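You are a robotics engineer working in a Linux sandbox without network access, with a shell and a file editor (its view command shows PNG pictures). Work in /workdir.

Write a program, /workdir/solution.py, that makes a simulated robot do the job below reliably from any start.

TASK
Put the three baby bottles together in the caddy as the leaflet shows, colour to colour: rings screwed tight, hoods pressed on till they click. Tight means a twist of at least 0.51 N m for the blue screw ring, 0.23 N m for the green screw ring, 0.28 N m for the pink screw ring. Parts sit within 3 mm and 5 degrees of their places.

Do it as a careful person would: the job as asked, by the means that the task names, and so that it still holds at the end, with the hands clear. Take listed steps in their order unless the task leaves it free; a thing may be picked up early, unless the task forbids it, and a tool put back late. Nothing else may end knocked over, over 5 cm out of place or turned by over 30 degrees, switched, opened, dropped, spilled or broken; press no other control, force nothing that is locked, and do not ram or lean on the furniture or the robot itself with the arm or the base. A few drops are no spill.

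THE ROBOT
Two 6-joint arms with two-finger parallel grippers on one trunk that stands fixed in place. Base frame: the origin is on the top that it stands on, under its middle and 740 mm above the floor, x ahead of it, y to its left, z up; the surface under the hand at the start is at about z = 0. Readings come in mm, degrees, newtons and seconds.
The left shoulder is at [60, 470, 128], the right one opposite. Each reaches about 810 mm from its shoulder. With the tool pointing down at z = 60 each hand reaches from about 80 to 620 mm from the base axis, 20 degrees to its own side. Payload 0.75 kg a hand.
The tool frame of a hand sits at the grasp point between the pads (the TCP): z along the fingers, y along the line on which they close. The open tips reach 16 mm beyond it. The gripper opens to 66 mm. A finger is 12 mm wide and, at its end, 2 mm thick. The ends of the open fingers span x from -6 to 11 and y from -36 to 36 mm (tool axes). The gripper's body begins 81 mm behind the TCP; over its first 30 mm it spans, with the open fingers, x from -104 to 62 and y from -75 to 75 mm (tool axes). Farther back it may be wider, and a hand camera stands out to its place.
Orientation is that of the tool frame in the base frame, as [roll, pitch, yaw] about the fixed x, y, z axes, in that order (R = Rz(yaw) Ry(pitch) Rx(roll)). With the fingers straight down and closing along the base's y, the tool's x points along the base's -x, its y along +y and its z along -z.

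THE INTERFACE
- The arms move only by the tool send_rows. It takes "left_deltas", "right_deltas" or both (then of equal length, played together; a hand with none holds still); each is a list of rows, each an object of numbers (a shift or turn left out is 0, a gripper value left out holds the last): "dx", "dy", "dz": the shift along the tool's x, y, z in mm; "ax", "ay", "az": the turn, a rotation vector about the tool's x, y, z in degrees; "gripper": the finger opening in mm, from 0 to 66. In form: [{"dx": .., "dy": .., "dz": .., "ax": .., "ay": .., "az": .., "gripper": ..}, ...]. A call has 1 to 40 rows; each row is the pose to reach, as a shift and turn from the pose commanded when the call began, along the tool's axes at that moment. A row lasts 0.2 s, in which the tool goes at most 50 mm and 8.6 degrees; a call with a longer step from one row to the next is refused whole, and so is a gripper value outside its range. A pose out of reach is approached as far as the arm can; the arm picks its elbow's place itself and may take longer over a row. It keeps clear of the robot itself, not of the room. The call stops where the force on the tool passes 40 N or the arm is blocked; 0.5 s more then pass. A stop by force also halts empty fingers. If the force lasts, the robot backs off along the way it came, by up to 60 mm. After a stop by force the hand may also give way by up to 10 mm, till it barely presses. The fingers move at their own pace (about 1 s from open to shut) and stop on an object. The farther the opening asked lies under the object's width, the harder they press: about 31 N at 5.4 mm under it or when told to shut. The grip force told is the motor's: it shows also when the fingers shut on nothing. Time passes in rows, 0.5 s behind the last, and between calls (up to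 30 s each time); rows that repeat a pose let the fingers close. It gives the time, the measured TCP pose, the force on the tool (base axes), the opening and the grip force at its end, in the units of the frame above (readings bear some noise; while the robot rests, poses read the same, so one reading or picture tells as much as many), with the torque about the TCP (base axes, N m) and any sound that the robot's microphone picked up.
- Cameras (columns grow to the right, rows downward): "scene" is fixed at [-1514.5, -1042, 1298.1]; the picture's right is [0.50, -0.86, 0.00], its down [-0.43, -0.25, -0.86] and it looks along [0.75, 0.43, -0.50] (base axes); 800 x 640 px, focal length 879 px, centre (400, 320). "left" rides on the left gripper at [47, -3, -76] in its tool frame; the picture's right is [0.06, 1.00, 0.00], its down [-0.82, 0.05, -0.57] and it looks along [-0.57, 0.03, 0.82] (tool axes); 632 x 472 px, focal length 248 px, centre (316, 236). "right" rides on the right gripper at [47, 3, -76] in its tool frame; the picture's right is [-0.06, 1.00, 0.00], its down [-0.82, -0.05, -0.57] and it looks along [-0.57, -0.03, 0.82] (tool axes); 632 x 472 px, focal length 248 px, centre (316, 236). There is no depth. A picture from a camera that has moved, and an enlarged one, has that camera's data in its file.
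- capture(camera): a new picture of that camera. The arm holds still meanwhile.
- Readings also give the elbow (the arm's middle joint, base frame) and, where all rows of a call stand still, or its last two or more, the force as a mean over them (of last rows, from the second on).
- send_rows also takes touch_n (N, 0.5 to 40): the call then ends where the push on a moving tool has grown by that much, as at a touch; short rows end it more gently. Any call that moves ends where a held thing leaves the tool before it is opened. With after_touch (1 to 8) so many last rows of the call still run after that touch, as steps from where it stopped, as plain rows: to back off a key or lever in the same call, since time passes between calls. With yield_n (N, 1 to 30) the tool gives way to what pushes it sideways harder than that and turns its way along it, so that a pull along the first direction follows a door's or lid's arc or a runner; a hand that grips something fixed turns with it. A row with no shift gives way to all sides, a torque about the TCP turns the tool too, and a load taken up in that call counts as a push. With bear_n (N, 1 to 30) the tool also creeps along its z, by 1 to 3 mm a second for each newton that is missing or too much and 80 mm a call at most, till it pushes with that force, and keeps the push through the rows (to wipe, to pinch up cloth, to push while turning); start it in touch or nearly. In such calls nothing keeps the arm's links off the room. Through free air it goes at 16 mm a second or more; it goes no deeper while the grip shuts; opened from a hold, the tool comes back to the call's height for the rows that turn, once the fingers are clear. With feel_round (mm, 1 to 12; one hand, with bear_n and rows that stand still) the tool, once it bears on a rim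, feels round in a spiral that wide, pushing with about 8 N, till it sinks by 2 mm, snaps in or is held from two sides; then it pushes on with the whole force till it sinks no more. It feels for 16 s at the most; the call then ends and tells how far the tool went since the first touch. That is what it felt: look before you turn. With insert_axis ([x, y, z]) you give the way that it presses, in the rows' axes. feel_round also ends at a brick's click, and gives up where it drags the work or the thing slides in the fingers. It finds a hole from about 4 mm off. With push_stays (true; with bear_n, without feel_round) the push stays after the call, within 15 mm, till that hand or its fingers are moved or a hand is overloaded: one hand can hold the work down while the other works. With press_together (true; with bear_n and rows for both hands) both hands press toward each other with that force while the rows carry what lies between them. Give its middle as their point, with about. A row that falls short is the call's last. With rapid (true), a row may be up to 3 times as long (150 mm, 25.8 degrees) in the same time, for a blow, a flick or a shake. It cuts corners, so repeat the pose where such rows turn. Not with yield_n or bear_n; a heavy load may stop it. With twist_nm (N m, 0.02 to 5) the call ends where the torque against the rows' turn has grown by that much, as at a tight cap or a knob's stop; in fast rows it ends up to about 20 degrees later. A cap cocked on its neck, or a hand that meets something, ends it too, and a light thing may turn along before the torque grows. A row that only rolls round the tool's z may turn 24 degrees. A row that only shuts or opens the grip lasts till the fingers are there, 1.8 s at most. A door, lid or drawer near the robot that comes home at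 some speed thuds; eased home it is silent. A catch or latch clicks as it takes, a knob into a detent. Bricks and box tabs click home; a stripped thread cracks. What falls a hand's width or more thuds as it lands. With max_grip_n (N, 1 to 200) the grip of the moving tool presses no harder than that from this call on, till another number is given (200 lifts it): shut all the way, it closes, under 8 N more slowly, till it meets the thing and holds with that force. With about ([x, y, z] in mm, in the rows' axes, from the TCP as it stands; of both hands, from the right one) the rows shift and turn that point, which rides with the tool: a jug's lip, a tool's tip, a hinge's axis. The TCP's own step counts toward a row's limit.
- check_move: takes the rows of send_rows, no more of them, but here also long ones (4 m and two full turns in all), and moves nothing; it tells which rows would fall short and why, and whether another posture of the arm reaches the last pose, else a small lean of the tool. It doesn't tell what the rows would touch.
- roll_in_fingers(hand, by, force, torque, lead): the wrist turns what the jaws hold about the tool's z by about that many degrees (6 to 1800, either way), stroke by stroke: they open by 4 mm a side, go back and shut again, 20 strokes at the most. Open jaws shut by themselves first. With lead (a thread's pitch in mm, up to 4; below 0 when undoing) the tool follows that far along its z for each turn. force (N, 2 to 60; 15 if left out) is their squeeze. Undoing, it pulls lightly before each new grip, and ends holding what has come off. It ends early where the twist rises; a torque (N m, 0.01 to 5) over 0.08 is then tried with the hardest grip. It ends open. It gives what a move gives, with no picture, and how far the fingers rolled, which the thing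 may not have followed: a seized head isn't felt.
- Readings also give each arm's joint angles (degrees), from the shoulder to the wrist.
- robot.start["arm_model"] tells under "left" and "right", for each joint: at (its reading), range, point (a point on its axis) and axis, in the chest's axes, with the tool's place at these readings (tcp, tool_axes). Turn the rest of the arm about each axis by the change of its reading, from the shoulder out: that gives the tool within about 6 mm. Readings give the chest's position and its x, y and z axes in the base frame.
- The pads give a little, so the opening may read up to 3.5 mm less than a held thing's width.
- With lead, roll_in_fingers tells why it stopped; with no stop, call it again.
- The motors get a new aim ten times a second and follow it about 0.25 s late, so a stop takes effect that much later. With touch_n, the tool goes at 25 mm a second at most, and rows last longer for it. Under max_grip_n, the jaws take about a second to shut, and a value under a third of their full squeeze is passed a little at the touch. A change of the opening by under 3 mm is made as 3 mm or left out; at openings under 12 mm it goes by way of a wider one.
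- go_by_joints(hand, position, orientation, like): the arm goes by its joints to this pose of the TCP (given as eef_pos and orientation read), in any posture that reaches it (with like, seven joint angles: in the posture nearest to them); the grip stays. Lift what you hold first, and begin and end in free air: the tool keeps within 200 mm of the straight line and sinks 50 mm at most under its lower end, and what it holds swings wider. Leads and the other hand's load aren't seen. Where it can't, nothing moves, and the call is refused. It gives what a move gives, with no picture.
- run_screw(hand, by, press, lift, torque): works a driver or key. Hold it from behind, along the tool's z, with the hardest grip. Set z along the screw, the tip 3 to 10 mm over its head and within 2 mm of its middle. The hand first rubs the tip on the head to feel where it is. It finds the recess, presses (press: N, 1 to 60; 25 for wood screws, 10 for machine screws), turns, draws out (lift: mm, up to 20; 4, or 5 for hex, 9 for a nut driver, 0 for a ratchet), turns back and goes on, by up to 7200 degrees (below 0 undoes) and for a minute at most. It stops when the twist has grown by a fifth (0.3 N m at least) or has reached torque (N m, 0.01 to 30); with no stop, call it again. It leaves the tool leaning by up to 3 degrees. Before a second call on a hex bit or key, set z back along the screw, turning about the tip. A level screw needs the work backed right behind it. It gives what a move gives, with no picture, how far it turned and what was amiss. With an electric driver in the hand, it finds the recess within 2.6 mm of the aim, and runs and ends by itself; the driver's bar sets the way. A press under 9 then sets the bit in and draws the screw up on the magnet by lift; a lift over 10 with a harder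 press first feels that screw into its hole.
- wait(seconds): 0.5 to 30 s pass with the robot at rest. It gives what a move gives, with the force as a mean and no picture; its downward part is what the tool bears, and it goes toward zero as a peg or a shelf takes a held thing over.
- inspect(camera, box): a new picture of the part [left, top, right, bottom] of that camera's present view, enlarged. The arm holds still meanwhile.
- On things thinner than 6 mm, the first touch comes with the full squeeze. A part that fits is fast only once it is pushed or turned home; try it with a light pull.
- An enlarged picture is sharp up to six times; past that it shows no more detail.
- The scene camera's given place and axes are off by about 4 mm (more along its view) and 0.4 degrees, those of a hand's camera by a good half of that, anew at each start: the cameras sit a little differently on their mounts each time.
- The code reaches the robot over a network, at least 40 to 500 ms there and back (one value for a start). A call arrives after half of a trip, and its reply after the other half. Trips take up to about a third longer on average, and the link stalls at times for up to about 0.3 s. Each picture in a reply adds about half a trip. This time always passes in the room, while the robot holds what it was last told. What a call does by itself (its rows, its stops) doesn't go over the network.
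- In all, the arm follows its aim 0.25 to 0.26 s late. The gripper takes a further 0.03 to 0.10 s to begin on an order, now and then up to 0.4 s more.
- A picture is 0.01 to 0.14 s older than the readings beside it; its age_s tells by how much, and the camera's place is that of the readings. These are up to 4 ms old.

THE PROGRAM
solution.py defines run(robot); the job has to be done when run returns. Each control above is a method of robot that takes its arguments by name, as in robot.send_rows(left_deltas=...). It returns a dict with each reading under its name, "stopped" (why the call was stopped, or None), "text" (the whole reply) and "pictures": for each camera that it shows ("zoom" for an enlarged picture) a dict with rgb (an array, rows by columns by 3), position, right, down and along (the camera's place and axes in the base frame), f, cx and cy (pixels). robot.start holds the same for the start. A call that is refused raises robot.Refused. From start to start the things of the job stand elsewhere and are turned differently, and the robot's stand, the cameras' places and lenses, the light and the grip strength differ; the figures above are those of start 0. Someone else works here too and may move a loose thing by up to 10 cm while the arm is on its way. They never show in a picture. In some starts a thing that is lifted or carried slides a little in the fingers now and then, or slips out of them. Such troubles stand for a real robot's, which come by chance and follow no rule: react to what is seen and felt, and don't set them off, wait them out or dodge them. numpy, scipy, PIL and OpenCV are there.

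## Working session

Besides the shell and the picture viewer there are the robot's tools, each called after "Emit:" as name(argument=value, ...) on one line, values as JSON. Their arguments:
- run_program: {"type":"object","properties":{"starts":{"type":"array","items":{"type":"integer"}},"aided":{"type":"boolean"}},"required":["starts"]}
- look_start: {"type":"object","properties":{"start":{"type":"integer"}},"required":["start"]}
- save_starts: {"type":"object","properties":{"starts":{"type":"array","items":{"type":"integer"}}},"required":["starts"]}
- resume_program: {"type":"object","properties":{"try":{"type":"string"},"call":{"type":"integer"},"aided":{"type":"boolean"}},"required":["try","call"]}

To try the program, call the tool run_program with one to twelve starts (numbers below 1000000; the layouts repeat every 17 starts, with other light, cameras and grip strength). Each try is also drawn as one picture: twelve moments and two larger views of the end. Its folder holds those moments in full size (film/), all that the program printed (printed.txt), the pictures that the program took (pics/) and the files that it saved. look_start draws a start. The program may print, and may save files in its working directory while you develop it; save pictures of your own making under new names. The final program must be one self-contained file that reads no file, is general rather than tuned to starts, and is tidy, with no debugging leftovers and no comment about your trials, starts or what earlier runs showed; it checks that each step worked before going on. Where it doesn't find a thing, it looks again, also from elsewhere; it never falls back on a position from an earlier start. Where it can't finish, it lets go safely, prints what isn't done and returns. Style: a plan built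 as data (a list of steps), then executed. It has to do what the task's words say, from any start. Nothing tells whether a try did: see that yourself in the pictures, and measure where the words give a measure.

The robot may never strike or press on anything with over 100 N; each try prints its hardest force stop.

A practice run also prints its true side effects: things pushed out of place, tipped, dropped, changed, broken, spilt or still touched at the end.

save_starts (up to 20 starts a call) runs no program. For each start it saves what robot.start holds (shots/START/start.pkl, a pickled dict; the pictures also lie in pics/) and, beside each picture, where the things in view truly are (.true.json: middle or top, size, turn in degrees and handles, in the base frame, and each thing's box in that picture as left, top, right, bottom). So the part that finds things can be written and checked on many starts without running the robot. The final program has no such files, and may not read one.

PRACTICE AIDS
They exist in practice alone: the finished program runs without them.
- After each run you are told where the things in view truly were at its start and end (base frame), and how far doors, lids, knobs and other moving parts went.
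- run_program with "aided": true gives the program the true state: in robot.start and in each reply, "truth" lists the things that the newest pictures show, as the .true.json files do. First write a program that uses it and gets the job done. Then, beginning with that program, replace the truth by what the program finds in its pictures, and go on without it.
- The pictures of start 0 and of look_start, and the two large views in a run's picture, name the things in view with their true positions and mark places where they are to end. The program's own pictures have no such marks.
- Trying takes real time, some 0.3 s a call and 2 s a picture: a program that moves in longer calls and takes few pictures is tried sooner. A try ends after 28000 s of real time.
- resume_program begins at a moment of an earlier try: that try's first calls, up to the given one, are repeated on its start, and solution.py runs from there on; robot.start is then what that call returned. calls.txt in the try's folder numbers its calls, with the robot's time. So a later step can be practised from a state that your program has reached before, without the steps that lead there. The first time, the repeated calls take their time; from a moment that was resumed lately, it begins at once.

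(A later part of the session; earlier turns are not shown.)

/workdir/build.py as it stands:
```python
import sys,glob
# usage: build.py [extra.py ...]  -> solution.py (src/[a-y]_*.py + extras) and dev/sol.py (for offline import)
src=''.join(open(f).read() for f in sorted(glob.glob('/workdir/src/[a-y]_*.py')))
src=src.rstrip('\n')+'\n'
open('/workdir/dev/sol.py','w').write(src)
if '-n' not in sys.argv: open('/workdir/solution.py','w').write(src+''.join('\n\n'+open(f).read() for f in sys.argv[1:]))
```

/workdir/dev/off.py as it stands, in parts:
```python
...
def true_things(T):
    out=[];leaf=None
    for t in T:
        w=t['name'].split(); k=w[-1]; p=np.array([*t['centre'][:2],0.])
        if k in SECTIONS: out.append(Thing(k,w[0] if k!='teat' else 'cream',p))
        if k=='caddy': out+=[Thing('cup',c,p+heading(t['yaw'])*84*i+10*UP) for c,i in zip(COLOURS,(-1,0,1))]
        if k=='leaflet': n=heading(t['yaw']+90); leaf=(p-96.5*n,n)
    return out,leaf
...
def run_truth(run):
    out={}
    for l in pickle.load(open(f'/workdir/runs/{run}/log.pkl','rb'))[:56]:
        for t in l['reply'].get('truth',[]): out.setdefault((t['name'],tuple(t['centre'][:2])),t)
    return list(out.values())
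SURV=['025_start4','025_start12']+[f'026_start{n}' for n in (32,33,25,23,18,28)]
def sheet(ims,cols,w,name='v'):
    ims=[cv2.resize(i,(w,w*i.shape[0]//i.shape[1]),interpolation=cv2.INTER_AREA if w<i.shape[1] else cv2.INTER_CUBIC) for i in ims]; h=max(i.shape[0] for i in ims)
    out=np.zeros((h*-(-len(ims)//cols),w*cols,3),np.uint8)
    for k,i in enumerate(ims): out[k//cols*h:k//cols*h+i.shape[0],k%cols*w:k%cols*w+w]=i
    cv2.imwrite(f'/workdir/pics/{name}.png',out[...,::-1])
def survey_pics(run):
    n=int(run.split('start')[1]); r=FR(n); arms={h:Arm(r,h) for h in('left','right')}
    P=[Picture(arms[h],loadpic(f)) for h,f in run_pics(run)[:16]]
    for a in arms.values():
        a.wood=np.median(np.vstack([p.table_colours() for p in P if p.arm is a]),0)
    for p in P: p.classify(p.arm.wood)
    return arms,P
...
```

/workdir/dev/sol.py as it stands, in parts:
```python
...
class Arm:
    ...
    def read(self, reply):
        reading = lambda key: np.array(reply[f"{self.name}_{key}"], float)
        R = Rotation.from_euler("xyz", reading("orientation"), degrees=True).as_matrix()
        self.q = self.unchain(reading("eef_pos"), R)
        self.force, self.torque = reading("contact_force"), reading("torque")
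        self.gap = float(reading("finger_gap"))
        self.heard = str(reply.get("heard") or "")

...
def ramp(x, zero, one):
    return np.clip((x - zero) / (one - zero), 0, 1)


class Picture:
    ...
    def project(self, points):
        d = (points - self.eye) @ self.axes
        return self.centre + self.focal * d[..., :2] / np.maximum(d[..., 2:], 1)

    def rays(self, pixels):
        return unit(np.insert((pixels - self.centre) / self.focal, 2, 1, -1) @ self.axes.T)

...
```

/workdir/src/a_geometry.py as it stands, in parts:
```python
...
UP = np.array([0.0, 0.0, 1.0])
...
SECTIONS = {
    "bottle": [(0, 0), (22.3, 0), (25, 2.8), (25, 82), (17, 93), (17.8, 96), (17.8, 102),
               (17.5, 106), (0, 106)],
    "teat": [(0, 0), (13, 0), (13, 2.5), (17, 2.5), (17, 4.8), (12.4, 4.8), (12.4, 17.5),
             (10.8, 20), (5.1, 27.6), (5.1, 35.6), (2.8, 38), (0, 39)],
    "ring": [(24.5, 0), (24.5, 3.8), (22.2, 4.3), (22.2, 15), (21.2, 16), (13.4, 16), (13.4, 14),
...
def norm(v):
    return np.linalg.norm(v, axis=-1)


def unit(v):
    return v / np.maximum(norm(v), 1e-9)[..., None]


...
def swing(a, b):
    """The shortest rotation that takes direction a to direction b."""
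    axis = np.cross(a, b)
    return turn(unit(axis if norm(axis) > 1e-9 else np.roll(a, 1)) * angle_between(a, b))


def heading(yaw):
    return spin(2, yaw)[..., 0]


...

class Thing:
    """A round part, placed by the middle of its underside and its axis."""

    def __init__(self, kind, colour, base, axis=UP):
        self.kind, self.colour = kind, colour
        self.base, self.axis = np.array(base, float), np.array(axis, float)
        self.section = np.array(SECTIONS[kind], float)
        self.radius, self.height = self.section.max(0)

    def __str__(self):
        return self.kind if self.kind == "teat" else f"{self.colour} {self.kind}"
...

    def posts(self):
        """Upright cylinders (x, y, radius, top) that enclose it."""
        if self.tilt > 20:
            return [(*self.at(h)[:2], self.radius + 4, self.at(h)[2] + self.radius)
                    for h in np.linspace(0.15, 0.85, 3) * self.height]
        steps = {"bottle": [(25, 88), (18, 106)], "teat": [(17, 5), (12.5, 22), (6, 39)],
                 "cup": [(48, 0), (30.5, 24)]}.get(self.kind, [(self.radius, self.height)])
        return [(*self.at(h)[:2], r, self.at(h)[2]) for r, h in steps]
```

```bash
cd /workdir; cat dev/off.py dev/spy.py dev/e5.py dev/e4.py dev/vis0.py
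```

```text
from sol import *
import pickle,truth_
np.set_printoptions(precision=1,suppress=True,linewidth=170)
class FR:
    def __init__(s,n): s.start=pickle.load(open(f'/workdir/shots/{n}/start.pkl','rb'))
def true_things(T):
    out=[];leaf=None
    for t in T:
        w=t['name'].split(); k=w[-1]; p=np.array([*t['centre'][:2],0.])
        if k in SECTIONS: out.append(Thing(k,w[0] if k!='teat' else 'cream',p))
        if k=='caddy': out+=[Thing('cup',c,p+heading(t['yaw'])*84*i+10*UP) for c,i in zip(COLOURS,(-1,0,1))]
        if k=='leaflet': n=heading(t['yaw']+90); leaf=(p-96.5*n,n)
    return out,leaf
def world(n):
    r=FR(n); arms=[Arm(r,'left'),Arm(r,'right')]; room=Room(arms)
    T=truth_.things(n%17); room.things,room.leaflet=true_things(T)
    room.floor=-12
    return room
import json,glob
def loadpic(f):
    d=json.load(open(f[:-4]+'.json')); d['rgb']=cv2.imread(f)[...,::-1].copy(); return d
def run_pics(run):
    return [(f.split('_')[-1][:-4],f) for f in sorted(glob.glob(f'/workdir/runs/{run}/pics/*.png')) if 'scene' not in f and '/000_' not in f and 'zoom' not in f]
def run_truth(run):
    out={}
    for l in pickle.load(open(f'/workdir/runs/{run}/log.pkl','rb'))[:56]:
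        for t in l['reply'].get('truth',[]): out.setdefault((t['name'],tuple(t['centre'][:2])),t)
    return list(out.values())
SURV=['025_start4','025_start12']+[f'026_start{n}' for n in (32,33,25,23,18,28)]
def sheet(ims,cols,w,name='v'):
    ims=[cv2.resize(i,(w,w*i.shape[0]//i.shape[1]),interpolation=cv2.INTER_AREA if w<i.shape[1] else cv2.INTER_CUBIC) for i in ims]; h=max(i.shape[0] for i in ims)
    out=np.zeros((h*-(-len(ims)//cols),w*cols,3),np.uint8)
    for k,i in enumerate(ims): out[k//cols*h:k//cols*h+i.shape[0],k%cols*w:k%cols*w+w]=i
    cv2.imwrite(f'/workdir/pics/{name}.png',out[...,::-1])
def survey_pics(run):
    n=int(run.split('start')[1]); r=FR(n); arms={h:Arm(r,h) for h in('left','right')}
    P=[Picture(arms[h],loadpic(f)) for h,f in run_pics(run)[:16]]
    for a in arms.values():
        a.wood=np.median(np.vstack([p.table_colours() for p in P if p.arm is a]),0)
    for p in P: p.classify(p.arm.wood)
    return arms,P
def show_maps(p):
    m=p.maps; C=dict(pink=(255,60,160),blue=(40,100,255),green=(40,220,40),cream=(200,200,0),wood=(60,35,10),hidden=(0,60,60))
    return np.clip(sum(m[k][...,None]*np.array(c) for k,c in C.items()),0,255).astype(np.uint8)
import pickle
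np.set_printoptions(precision=2,suppress=True,linewidth=170)
class Spy:
    def __init__(s,r):
        s._r=r; s.start=dict(r.start); s.Refused=r.Refused; s.log=[]; s.truth=r.start.get('truth'); s.n=0; s.pics=[]
        if 'right' not in s.start.get('pictures',{}): s.start['pictures']={h:r.capture(camera=h)['pictures'][h] for h in('left','right')}
    def __getattr__(s,name):
        def f(**k):
            r=getattr(s._r,name)(**k); s.n+=1; s.truth=r.get('truth',s.truth); s.last=r
            pics={c:{a:b for a,b in p.items() if a!='rgb'} for c,p in r.get('pictures',{}).items()}
            s.log.append(dict(n=s.n,name=name,args=k,pics=pics,reply={a:b for a,b in r.items() if a!='pictures'}))
            return r
        return f
    def save(s): pickle.dump(s.log,open('log.pkl','wb'))
    def find(s,name,near=(0,0)):
        return min([t for t in s.truth if all(w in t['name'] for w in name.split())],key=lambda t:norm(np.array(t['centre'][:2])-near[:2]))
VIEWS=[(-5,280,270,0,-14),(0,380,350,-10,22),(25,420,290,140,12),(35,450,340,20,15),(50,330,380,-70,14),(62,400,340,70,0),(68,330,330,0,15),(70,290,270,0,-14)]
def posture(a,v):
    az,r,z,yaw,lean=v
    return a.unchain(a.shoulder*[1,1,0]+r*heading(a.side*az)+z*UP,pointing(a.side*(az+yaw),lean))
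def run(robot):
  g=Spy(robot)
  try:
    arms=[Arm(g,'left'),Arm(g,'right')]; room=Room(arms)
    arms=sorted(arms,key=lambda a:a.q[0])
    room.travel(arms[0],posture(arms[0],VIEWS[0]))
    for a in arms[::-1]:
        for v in VIEWS[::-1]:
            room.travel(a,posture(a,v)); g.capture(camera=a.name)
  finally: g.save()
def run(robot):
  g=Spy(robot)
  try:
    L=Arm(g,'left'); L.offset=np.array([0.06,-1.02,1.18,0.96,-1.43,-0.37])
    def st(tag):
        a=g.find('blue ring'); b=g.find('blue baby'); c=g.find('caddy')
        print(g.n,tag,'F',L.force,'T',L.torque,'lag6 %.2f'%(L.q-L.aim)[5],'p',L.pose()[0].round(1),'ring',a['centre'],'rel',(a['yaw']-b['yaw'])%360,'byaw',b['yaw'],'tilt',b['tilt'],'cad',c['centre'][:2],c['yaw'],L.heard)
    L.grip(62); L.line(np.array([339,59,190.]),pointing(-130,0)); L.fall_in_step()
    u=heading(-94)
    for P,F,th,yaw in ((30,6,7,-40),(30,12,7,-40),(30,18,7,-40),(38,18,7,-80),(30,12,10,-40)):
        C=np.array([*g.find('blue ring')['centre'][:2],0.]); B=C+10*UP
        L.settle(C+122*UP,pointing(yaw,0)); L.grip(0); st('grip')
        L.follow([L.solve(C+122*UP,pointing(yaw,0))],push=-P*UP); st('press')
        T=turn(np.cross(UP,u)*th)
        for k in range(0,7):
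            stop=L.follow(L.straight(B+T@(112*UP),T@pointing(yaw-4*k,0),5),push=-P*UP+F*u); st(f'P{P} F{F} k{k}')
            if stop: print(stop); break
        L.follow(L.straight(C+122*UP,pointing(yaw-30,0),5)); st('relax'); L.grip(62); st('open'); L.fall_in_step()
  finally: g.save()
import numpy as np, cv2, json, glob, pickle
from scipy.spatial.transform import Rotation as Rot
from scipy import ndimage
from kin import *
PROF={
 'bottle':[(0,0),(22.3,0),(25,2.8),(25,82),(17,93),(17.8,96),(17.8,102),(17.5,106),(0,106)],
 'teat':[(0,0),(13,0),(13,2.5),(17,2.5),(17,4.8),(12.4,4.8),(12.4,17.5),(10.8,20),(5.1,27.6),(5.1,35.6),(2.8,38),(0,39)],
 'ring':[(24.5,0),(24.5,3.8),(22.2,4.3),(22.2,15),(21.2,16),(13.4,16),(13.4,14),(18.5,14),(18.5,0),(24.5,0)],
 'hood':[(0,0),(25.6,0),(25.6,20),(17.6,48.6),(16.1,50.2),(0,50.2)],
 'cup':[(26,10),(30.5,10),(30.5,34),(28.3,34),(26,32),(26,10)],
}
class Cam:
    def __init__(s,d):
        s.p=np.array(d['position'],float); s.R=Rot.from_matrix(np.array([d['right'],d['down'],d['along']]).T).as_matrix()
        s.f=d['f']; s.c=np.array([d['cx'],d['cy']]); s.rgb=d['rgb']
    def proj(s,P):
        d=(np.asarray(P,float)-s.p)@s.R
        return s.c+s.f*d[...,:2]/d[...,2:]
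def load(f):
    d=json.load(open(f[:-4]+'.json')); d['rgb']=cv2.imread(f)[...,::-1].copy(); return d
def inside(prof,r,z):
    P=np.array(prof,float); ins=np.zeros(r.shape,bool)
    for (r0,z0),(r1,z1) in zip(P[:-1],P[1:]):
        if z0!=z1: ins^=((z>=min(z0,z1))&(z<max(z0,z1)))&(r<r0+(z-z0)*(r1-r0)/(z1-z0))
    return ins
def contour(prof,C,step=2.):
    """outline points and outward directions in the part's frame, seen from C"""
    P=np.array(prof,float); d=np.diff(P,axis=0); ln=np.hypot(*d.T); N=np.c_[d[:,1],-d[:,0]]/ln[:,None]
    rho=np.hypot(C[0],C[1]); phi=np.arctan2(C[1],C[0]); pts=[];out=[]
    k=N[:,0]*P[:-1,0]+N[:,1]*(P[:-1,1]-C[2])
    for i in range(len(d)):
        if abs(N[i,0]*rho)>abs(k[i]):
            t=(np.arange(max(1,round(ln[i]/step)))+.5)/max(1,round(ln[i]/step)); rz=P[i]+t[:,None]*d[i]
            for sg in(-1,1):
                a=phi+sg*np.arccos(k[i]/(N[i,0]*rho)); e=np.array([np.cos(a),np.sin(a)])
                pts.append(np.c_[rz[:,:1]*e,rz[:,1]]); out.append(np.tile(np.r_[N[i,0]*e,N[i,1]],(len(t),1)))
        j=i-1
        if P[i,0]>0 and d[j,0]*d[i,1]-d[j,1]*d[i,0]>0:
            a=np.linspace(0,2*np.pi,int(2*np.pi*P[i,0]/step),endpoint=False)
            f0=N[j,0]*rho*np.cos(a-phi)>k[j]; f1=N[i,0]*rho*np.cos(a-phi)>k[i]
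            a=a[f0!=f1]; e=np.c_[np.cos(a),np.sin(a)]
            p=np.c_[P[i,0]*e,np.full(len(a),P[i,1])]
            o=np.cross(np.c_[-e[:,1],e[:,0],0*a],p-C); o/=np.linalg.norm(o,axis=1,keepdims=True)
            m=N[i]+N[j]; o*=np.sign(np.sum(o*np.c_[m[0]*e,np.full(len(a),m[1])],1))[:,None]
            pts.append(p); out.append(o)
    pts=np.vstack(pts); out=np.vstack(out)
    q=pts+.4*out; v=q-C; v/=np.linalg.norm(v,axis=1,keepdims=True)
    L=np.hypot(2*P[:,0].max(),P[:,1].max()); X=q[:,None]+np.arange(-L,L,1.)[None,:,None]*v[:,None]
    ok=~inside(prof,np.hypot(X[...,0],X[...,1]),X[...,2]).any(1)
    return pts[ok],out[ok]
def chroma(rgb,wood=None):
    rgb=cv2.GaussianBlur(rgb.astype(np.float32),(0,0),.7)
    L=np.log(rgb+6)
    if wood is None:
        u=L[...,0]-L[...,1]; v=L[...,2]-L[...,1]
        m=(rgb[...,1]>45)&(u>0.05)&(u<.55)&(v<-0.3)
        wood=np.median(L[m],0)
    L=L-wood; u=L[...,0]-L[...,1]; v=L[...,2]-L[...,1]
    return -.51*u+.86*v,.86*u+.51*v,L.max(2),L[...,1]
def ramp(x,a,b): return np.clip((x-a)/(b-a),0,1)
def classes(rgb):
    a,n,mx,g=chroma(rgb)
    lit=ramp(mx,-1.2,-.8)
    pink=ramp(n,.12,.28)*ramp(a,-.05,.1)
    blue=ramp(a,.55,.68)*ramp(n,.2,.1)*ramp(a+.8*n,.4,.5)
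    green=ramp(n,-.12,-.28)*(1-blue)*ramp(a,-.05,.1)
    teat=ramp(a+.3*g,.12,.28)*ramp(abs(n),.2,.12)*ramp(a,.45,.35)*ramp(g,-.2,.1)
    return dict(pink=pink*lit,blue=blue*lit,green=green*lit,teat=teat,dark=1-lit)
def samp(im,xy):
    xy=(xy-.5).astype(np.float32)
    return cv2.remap(im,xy[...,0],xy[...,1],cv2.INTER_LINEAR,borderValue=np.nan if im.ndim==2 else (np.nan,)*3)
def kind(name):
    w=name.split(); return w[-1],(w[0] if w[-1]!='teat' else 'teat')
def parts(T,pitch=84):
    out=[]
    for t in T:
        k,c=kind(t['name']); p=np.array([*t['centre'][:2],0.])
        if k in PROF: out.append((k,c,p))
        if k=='caddy':
            e=np.array([np.cos(np.radians(t['yaw'])),np.sin(np.radians(t['yaw'])),0])
            out+=[('cup',c,p+e*pitch*i) for c,i in(('blue',-1),('green',0),('pink',1))]
    return out
def edges(cam,cl,img,k,c,p,w,fine,prof=None):
    prof=prof or PROF[k]
    P,O=contour(prof,cam.p-p); P=P+p
    ok=(P-cam.p)@cam.R[:,2]>20; P=P[ok];O=O[ok]
    if len(P)<5: return None
    u=cam.proj(P); n=cam.proj(P+.1*O)-u
    # image normal: perpendicular to the projected tangent
    T=np.cross(O,P-cam.p); T/=np.linalg.norm(T,axis=1,keepdims=True); t=cam.proj(P+.1*T)-u; t/=np.linalg.norm(t,axis=1,keepdims=True)
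    m=np.c_[-t[:,1],t[:,0]]; n=m*np.sign((m*n).sum(1))[:,None]
    s=np.arange(-w-3,w+3.01,.5); xy=u[:,None]+s[None,:,None]*n[:,None]
    a=samp(cl[c],xy); dk=samp(cl['dark'],xy)
    step=(a[:,0:-12]+a[:,2:-10]+a[:,4:-8]-a[:,8:-4]-a[:,10:-2]-a[:,12:])/3
    if fine:
        x=samp(img,xy); g=np.linalg.norm(x[:,7:-5]+x[:,8:-4]-x[:,5:-7]-x[:,4:-8],axis=2)
        sc=g*(step>.25)
    else: sc=step*(step>.4)*(1-.3*abs(s[6:-6])/w)
    sc=np.nan_to_num(sc); i=sc.argmax(1); r=np.arange(len(i)); ok=(sc[r,i]>0)&(i>0)&(i<sc.shape[1]-1)
    i=np.clip(i,1,sc.shape[1]-2); off=s[6:-6][i]
    if fine:
        g=np.nan_to_num(g);y0,y1,y2=g[r,i-1],g[r,i],g[r,i+1]; ok&=(y1>=y0)&(y1>=y2); off=off+.25*(y0-y2)/np.minimum(y0-2*y1+y2,-1e-6)
    return P[ok]-p,(u+off[:,None]*n)[ok],n[ok],ok.mean()
```

```bash
cd /workdir/dev; python3 ../build.py -n; cat > /tmp/v1.py <<'E'
import sys; sys.path.insert(0,'/workdir/dev')
from off import *
arms,P=survey_pics(SURV[2])
sheet([p.rgb.astype(np.uint8)[:330] for p in P],4,480)
T=run_truth(SURV[2])
for t in T: print({k:v for k,v in t.items() if k!='box'})
E
python3 /tmp/v1.py; cat truth_.py; ls ../runs/026_start32 ../runs/026_start32/pics | head -60
```

```text
{'name': 'bottle caddy', 'centre': [362.0, -118.0, 17.0], 'size': [250.0, 78.0, 34.0], 'yaw': 144.0, 'tilt': 0, 'foot_top_z': [0.0, 34.0]}
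{'name': 'blue baby bottle', 'centre': [172.0, -347.0, 53.0], 'size': [50.0, 50.0, 106.0], 'yaw': -166.0, 'tilt': 0, 'foot_top_z': [0.0, 106.0]}
{'name': 'bottle teat', 'centre': [400.0, 104.0, 20.0], 'size': [34.0, 34.0, 39.0], 'yaw': -28.0, 'tilt': 0, 'foot_top_z': [0.0, 39.0]}
{'name': 'green baby bottle', 'centre': [410.0, -313.0, 53.0], 'size': [50.0, 50.0, 106.0], 'yaw': 99.0, 'tilt': 0, 'foot_top_z': [0.0, 106.0]}
{'name': 'bottle teat', 'centre': [345.0, 241.0, 20.0], 'size': [34.0, 34.0, 39.0], 'yaw': 35.0, 'tilt': 0, 'foot_top_z': [0.0, 39.0]}
{'name': 'pink baby bottle', 'centre': [364.0, -496.0, 53.0], 'size': [50.0, 50.0, 106.0], 'yaw': -84.0, 'tilt': 0, 'foot_top_z': [0.0, 106.0]}
{'name': 'bottle teat', 'centre': [549.0, 214.0, 20.0], 'size': [34.0, 34.0, 39.0], 'yaw': 95.0, 'tilt': 0, 'foot_top_z': [0.0, 39.0]}
{'name': 'blue screw ring', 'centre': [248.0, 97.0, 8.0], 'size': [49.0, 49.0, 16.0], 'yaw': -74.0, 'tilt': 0, 'foot_top_z': [0.0, 16.0]}
{'name': 'blue bottle hood', 'centre': [565.0, -385.0, 26.0], 'size': [51.0, 51.0, 51.0], 'yaw': 159.0, 'tilt': 0, 'foot_top_z': [0.0, 51.0]}
{'name': 'green screw ring', 'centre': [185.0, -60.0, 8.0], 'size': [49.0, 49.0, 16.0], 'yaw': -131.0, 'tilt': 0, 'foot_top_z': [0.0, 16.0]}
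{'name': 'green bottle hood', 'centre': [269.0, -444.0, 26.0], 'size': [51.0, 51.0, 51.0], 'yaw': -22.0, 'tilt': 0, 'foot_top_z': [0.0, 51.0]}
{'name': 'pink screw ring', 'centre': [73.0, -68.0, 8.0], 'size': [49.0, 49.0, 16.0], 'yaw': 96.0, 'tilt': 0, 'foot_top_z': [0.0, 16.0]}
{'name': 'pink bottle hood', 'centre': [161.0, -211.0, 26.0], 'size': [51.0, 51.0, 51.0], 'yaw': -10.0, 'tilt': 0, 'foot_top_z': [0.0, 51.0]}
{'name': 'baby bottle leaflet', 'centre': [634.0, -71.0, 133.0], 'size': [420.0, 193.0, 265.0], 'yaw': -84.0, 'tilt': 0, 'foot_top_z': [0.0, 265.0]}
import json,glob,pickle
def things(s):
    out={}
    for c in ['scene','left','right']:
        for t in json.load(open(f'/workdir/shots/{s}/pics/000_{c}.true.json'))['things']:
            out[(t['name'],tuple(t['centre']))]=t
    return list(out.values())
if __name__=='__main__':
  for s in range(17):
    T=things(s)
    st=pickle.load(open(f'/workdir/shots/{s}/start.pkl','rb'))
    print('==',s,len(T),'L',st['left_eef_pos'],'R',st['right_eef_pos'],'cam',st['pictures']['scene']['position'],st['pictures']['scene']['f'],st['pictures']['left']['f'],st['pictures']['right']['f'])
    print('  ', '; '.join(f"{t['name'].replace('baby ','').replace('screw ','').replace('bottle hood','hood').replace('bottle teat','teat')} {int(t['centre'][0])},{int(t['centre'][1])}"+(f" yaw {t['yaw']} {t['size']}" if 'caddy' in t['name'] or 'leaf' in t['name'] else '')+(f" TILT{t['tilt']}" if t['tilt'] else '') for t in sorted(T,key=lambda t:t['name'].split()[-1])))
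    print('  ',set((t['name'].split()[-1],tuple(t['size']),t['foot_top_z'][0]) for t in T if 'caddy' not in t['name'] and 'leaf' not in t['name']))
../runs/026_start32:
calls.txt
film
film.png
log.pkl
pics
printed.txt
solution.py

../runs/026_start32/pics:
000_left.json
000_left.png
000_right.json
000_right.png
000_scene.json
000_scene.png
008_left.json
008_left.png
011_left.json
011_left.png
015_left.json
015_left.png
019_left.json
019_left.png
022_left.json
022_left.png
026_left.json
026_left.png
030_left.json
030_left.png
033_left.json
033_left.png
037_right.json
037_right.png
040_right.json
040_right.png
044_right.json
044_right.png
048_right.json
048_right.png
051_right.json
051_right.png
055_right.json
055_right.png
059_right.json
059_right.png
062_right.json
062_right.png
```

View /workdir/pics/v.png

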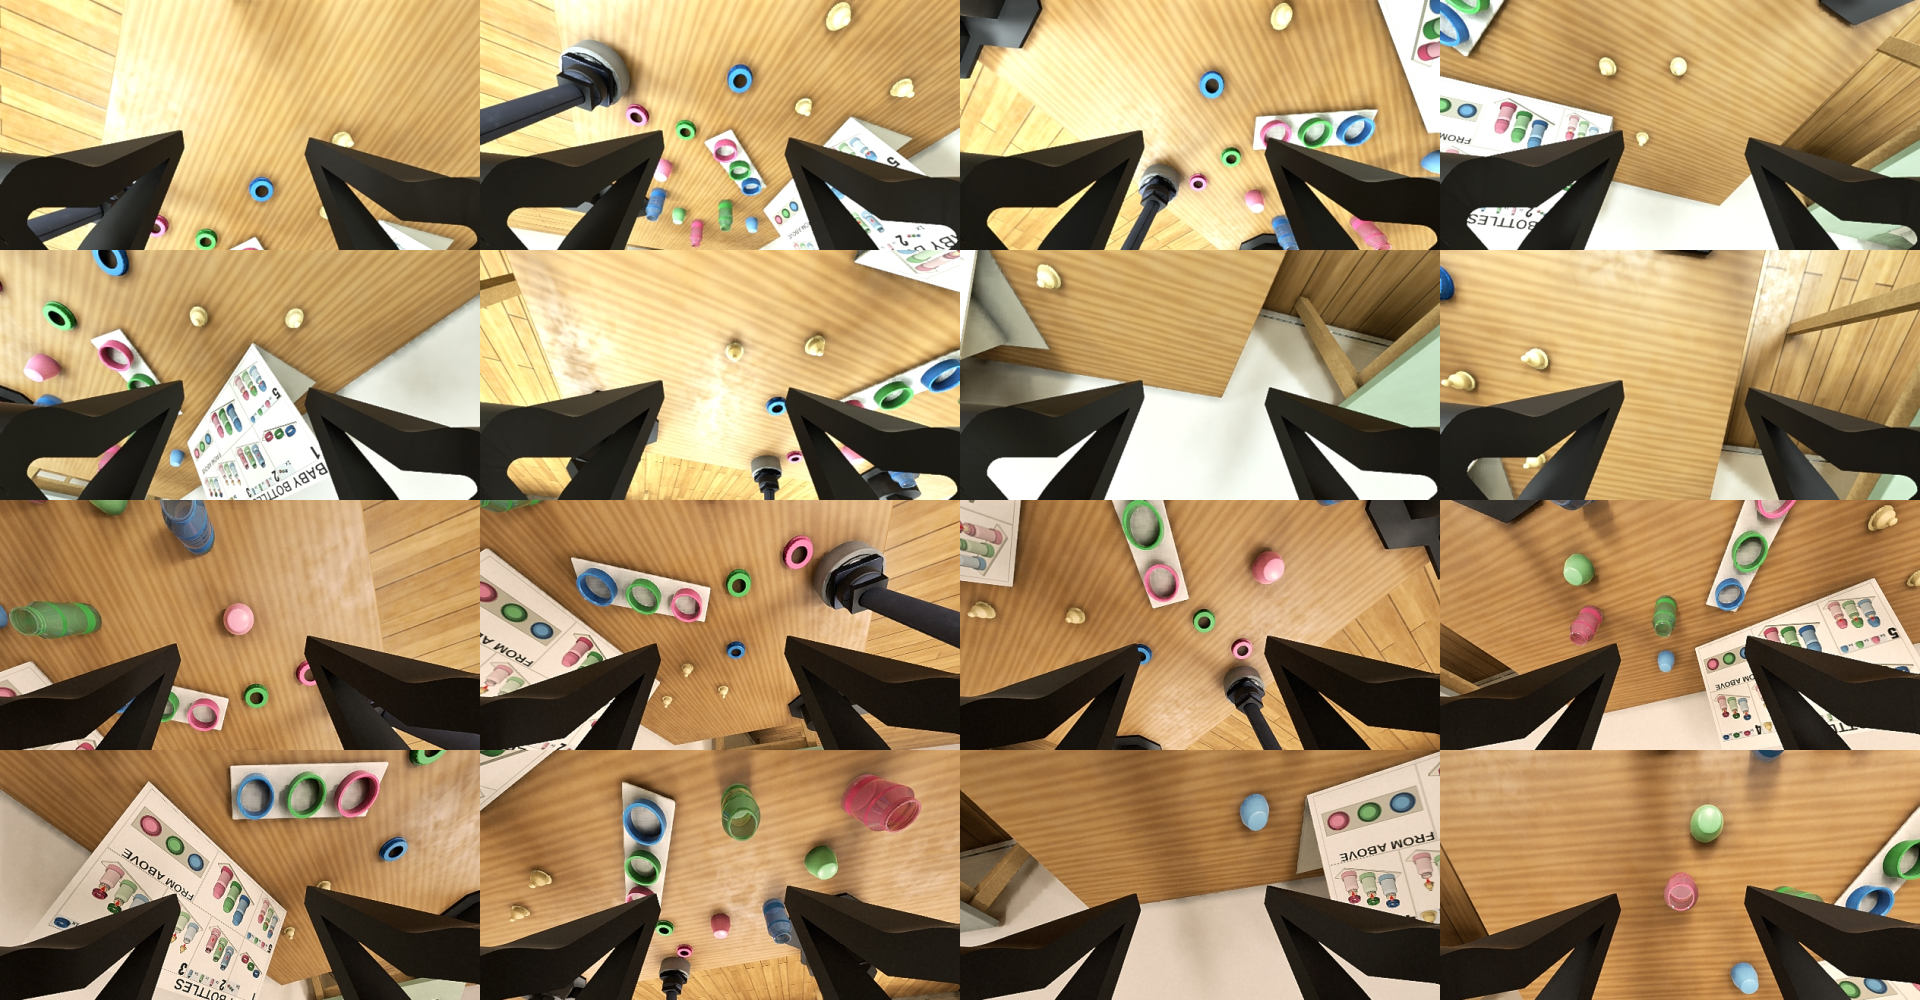

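```bash
cd /workdir/src; python3 - <<'E'
s=open('a_geometry.py').read()
s=s.replace('''class Thing:
    """A round part, placed by the middle of its underside and its axis."""
''','''def raster(section):
    """A section as a table of true and false, at four cells to the mm and with a blank border."""
    corners = np.round(np.array(section) * 4).astype(np.int32) + [0, 1]
    return cv2.fillPoly(np.zeros(corners.max(0)[::-1] + 2, np.uint8), [corners.astype(np.int32)], 1) > 0


SOLIDS = {kind: raster(section) for kind, section in SECTIONS.items()}


class Thing:
    """A round part, placed by the middle of its underside and its axis."""
''')
s=s.replace('''    def posts(self):''','''    def moved(self, shift, R=np.eye(3), about=0 * UP):
        return Thing(self.kind, self.colour, about + R @ (self.base - about) + shift, R @ self.axis)

    def hides(self, eye, rays, within=np.inf):
        """Which of the sight lines meet it, before the distance within."""
        size = np.hypot(self.radius, self.height / 2)
        nearest = rays @ (self.middle - eye)
        near = (norm(eye + nearest[:, None] * rays - self.middle) < size) & (nearest > 0)
        t = nearest[near, None] + np.arange(-size, size, 1.0)
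        start = eye - self.base
        z = start @ self.axis + t * (rays[near] @ self.axis)[:, None]
        r = np.sqrt(abs(start @ start + 2 * t * (rays[near] @ start)[:, None] + t * t - z * z))
        solid = SOLIDS[self.kind]
        cell = lambda x, count: np.clip(x, 0, count - 1).astype(int)
        met = solid[cell(4 * z + 1.5, solid.shape[0]), cell(4 * r + 0.5, solid.shape[1])]
        near[near] = (met & (t < np.broadcast_to(within, near.shape)[near, None])).any(1)
        return near

    def outline(self, eye, step=2.0):
        """Points of its outline as seen from eye, and the outward direction at each."""
        frame = swing(UP, self.axis)
        e = (eye - self.base) @ frame
        far, side = norm(e[:2]) + 1e-6, np.degrees(np.arctan2(e[1], e[0]))
        corners, edges = self.section[:-1], np.diff(self.section, axis=0)
        normals = unit(edges[:, ::-1] * [1, -1])
        level = np.sum(normals * (corners - [0, e[2]]), 1)    # a face shows where the eye is beyond
        around = lambda rz, a: rz[..., :1] * heading(a) + rz[..., 1:] * UP
        points, outward = [], []
        for i, (corner, edge, normal) in enumerate(zip(corners, edges, normals)):
            if abs(normal[0] * far) > abs(level[i]):
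                count = max(1, round(norm(edge) / step))
                along = corner + (np.arange(count)[:, None] + 0.5) / count * edge
                grazing = np.degrees(np.arccos(level[i] / (normal[0] * far)))
                for angle in (side - grazing, side + grazing):
                    points.append(around(along, angle))
                    outward.append(around(np.tile(normal, (count, 1)), angle))
            if corner[0] > 0 and edges[i - 1] @ normal > 0:
                a = np.linspace(0, 360, int(2 * np.pi * corner[0] / step), endpoint=False)
                shows = [normals[j, 0] * far * np.cos(np.radians(a - side)) > level[j] for j in (i - 1, i)]
                a = a[shows[0] != shows[1]]
                points.append(around(corner, a))
                across = unit(np.cross(heading(a + 90), points[-1] - e))
                outward.append(across * np.sign(np.sum(across * around(normal + normals[i - 1], a), 1))[:, None])
        points, outward = self.base + np.vstack(points) @ frame.T, np.vstack(outward) @ frame.T
        free = ~self.hides(eye, unit(points + 0.5 * outward - eye))
        return points[free], outward[free]

    def posts(self):''')
open('a_geometry.py','w').write(s)
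E
cd ../dev; python3 ../build.py -n; cat >> off.py <<'E'
def draw(p,things,im=None,scale=1,col=(255,255,0)):
    im=cv2.resize(p.rgb.astype(np.uint8),None,fx=scale,fy=scale,interpolation=cv2.INTER_CUBIC) if im is None else im
    for t in things:
        if (t.middle-p.eye)@p.axes[:,2]<30: continue
        for u in p.project(t.outline(p.eye)[0])*scale:
            if 0<=u[0]<im.shape[1] and 0<=u[1]<im.shape[0]: im[int(u[1]),int(u[0])]=col
    return im
E
cat > /tmp/v1.py <<'E'
import sys,time; sys.path.insert(0,'/workdir/dev')
from off import *
arms,P=survey_pics(SURV[2])
T,leaf=true_things(run_truth(SURV[2]))
t=time.time()
for th in T: o=th.outline(P[13].eye); print(th,len(o[0]),end=';')
print((time.time()-t)/len(T))
sheet([draw(P[i],T,scale=1.5)[:400] for i in (1,13,9,11)],2,948)
E
python3 /tmp/v1.py
```

```text
blue cup 192;green cup 186;pink cup 179;blue bottle 175;teat 81;green bottle 161;teat 90;pink bottle 170;teat 89;blue ring 119;blue hood 123;green ring 120;green hood 119;pink ring 116;pink hood 120;0.0015807628631591796
```

View /workdir/pics/v.png

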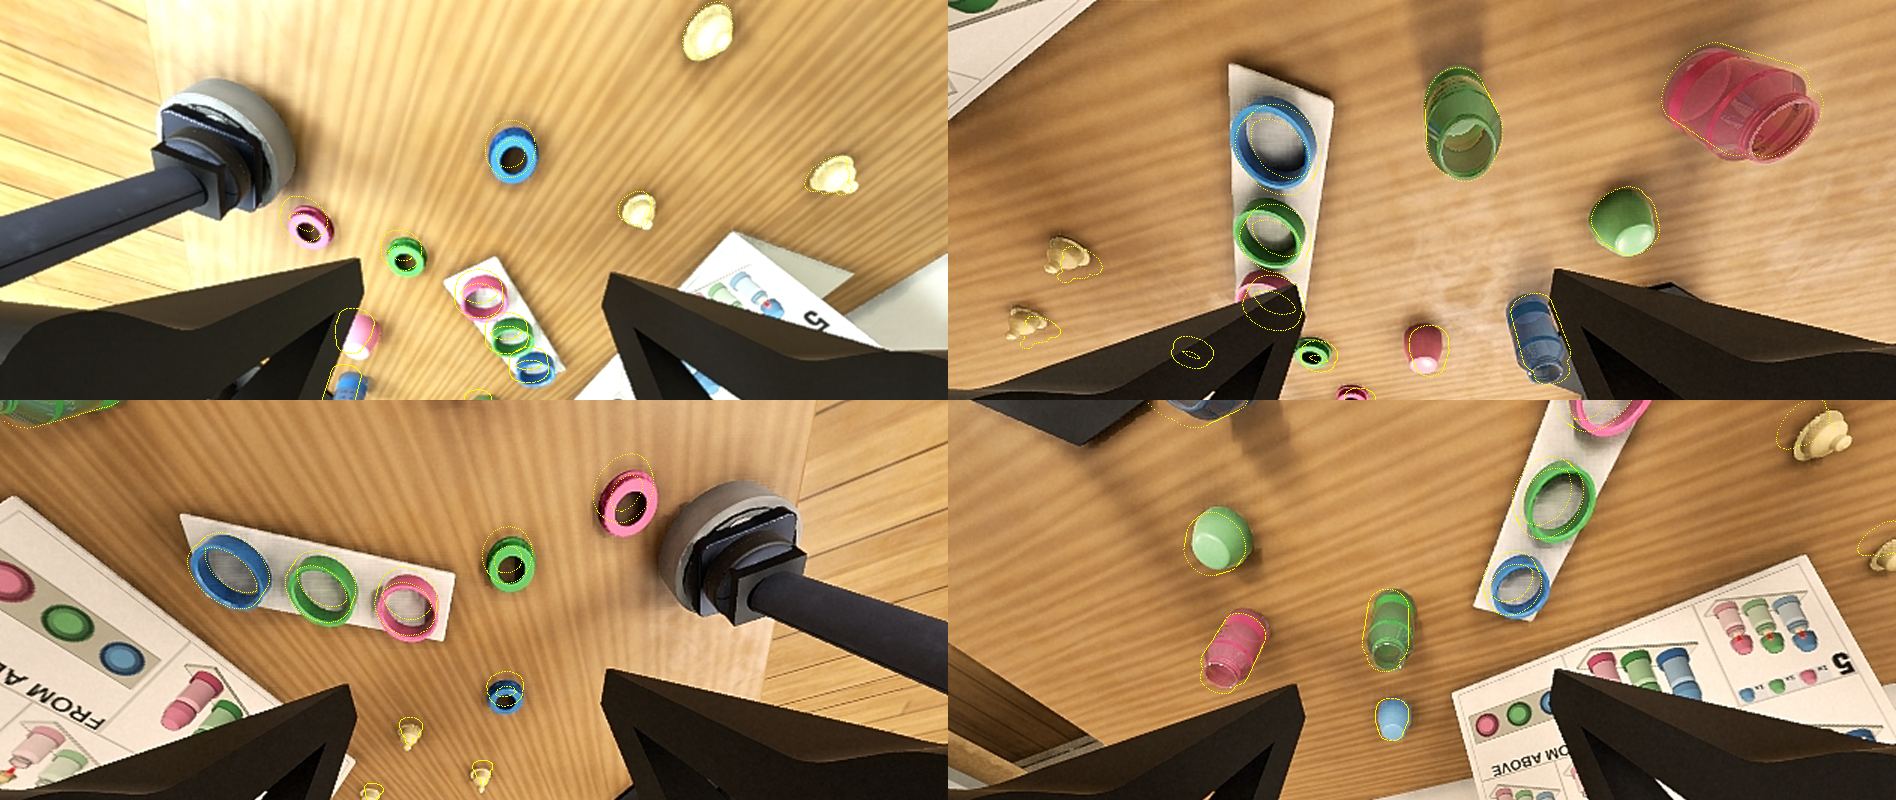

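```bash
cd /workdir/dev; cat > /tmp/v1.py <<'E'
import sys,time; sys.path.insert(0,'/workdir/dev')
from off import *
ims=[]
for run in SURV:
    arms,P=survey_pics(run)
    T,leaf=true_things(run_truth(run))
    for a in arms.values():
        c=[(norm(t.middle-p.eye),p,t) for p in P if p.arm is a for t in T if t.kind=='teat' for u in [p.project(t.middle)] if 45<u[0]<590 and 40<u[1]<140]
        c.sort(key=lambda x:x[0])
        for d,p,t in c[:1]+c[2:3]:
            u=p.project(t.middle).astype(int); s=np.s_[u[1]-36:u[1]+36,u[0]-36:u[0]+36]
            g=lambda m,lo,hi: np.repeat((ramp(m[s],lo,hi)*255).astype(np.uint8)[...,None],3,2)
            pale=p.cool+0.5*p.light
            loc=cv2.medianBlur(np.clip(pale*128+128,0,255).astype(np.uint8),61)/128-1
            ims.append(np.hstack([p.rgb[s].astype(np.uint8),g(p.cool,-.3,.5),g(p.light,-.6,.6),g(pale-loc,0,.3)]))
sheet(ims,4,480)
E
python3 /tmp/v1.py
```

```text
(no output)
```

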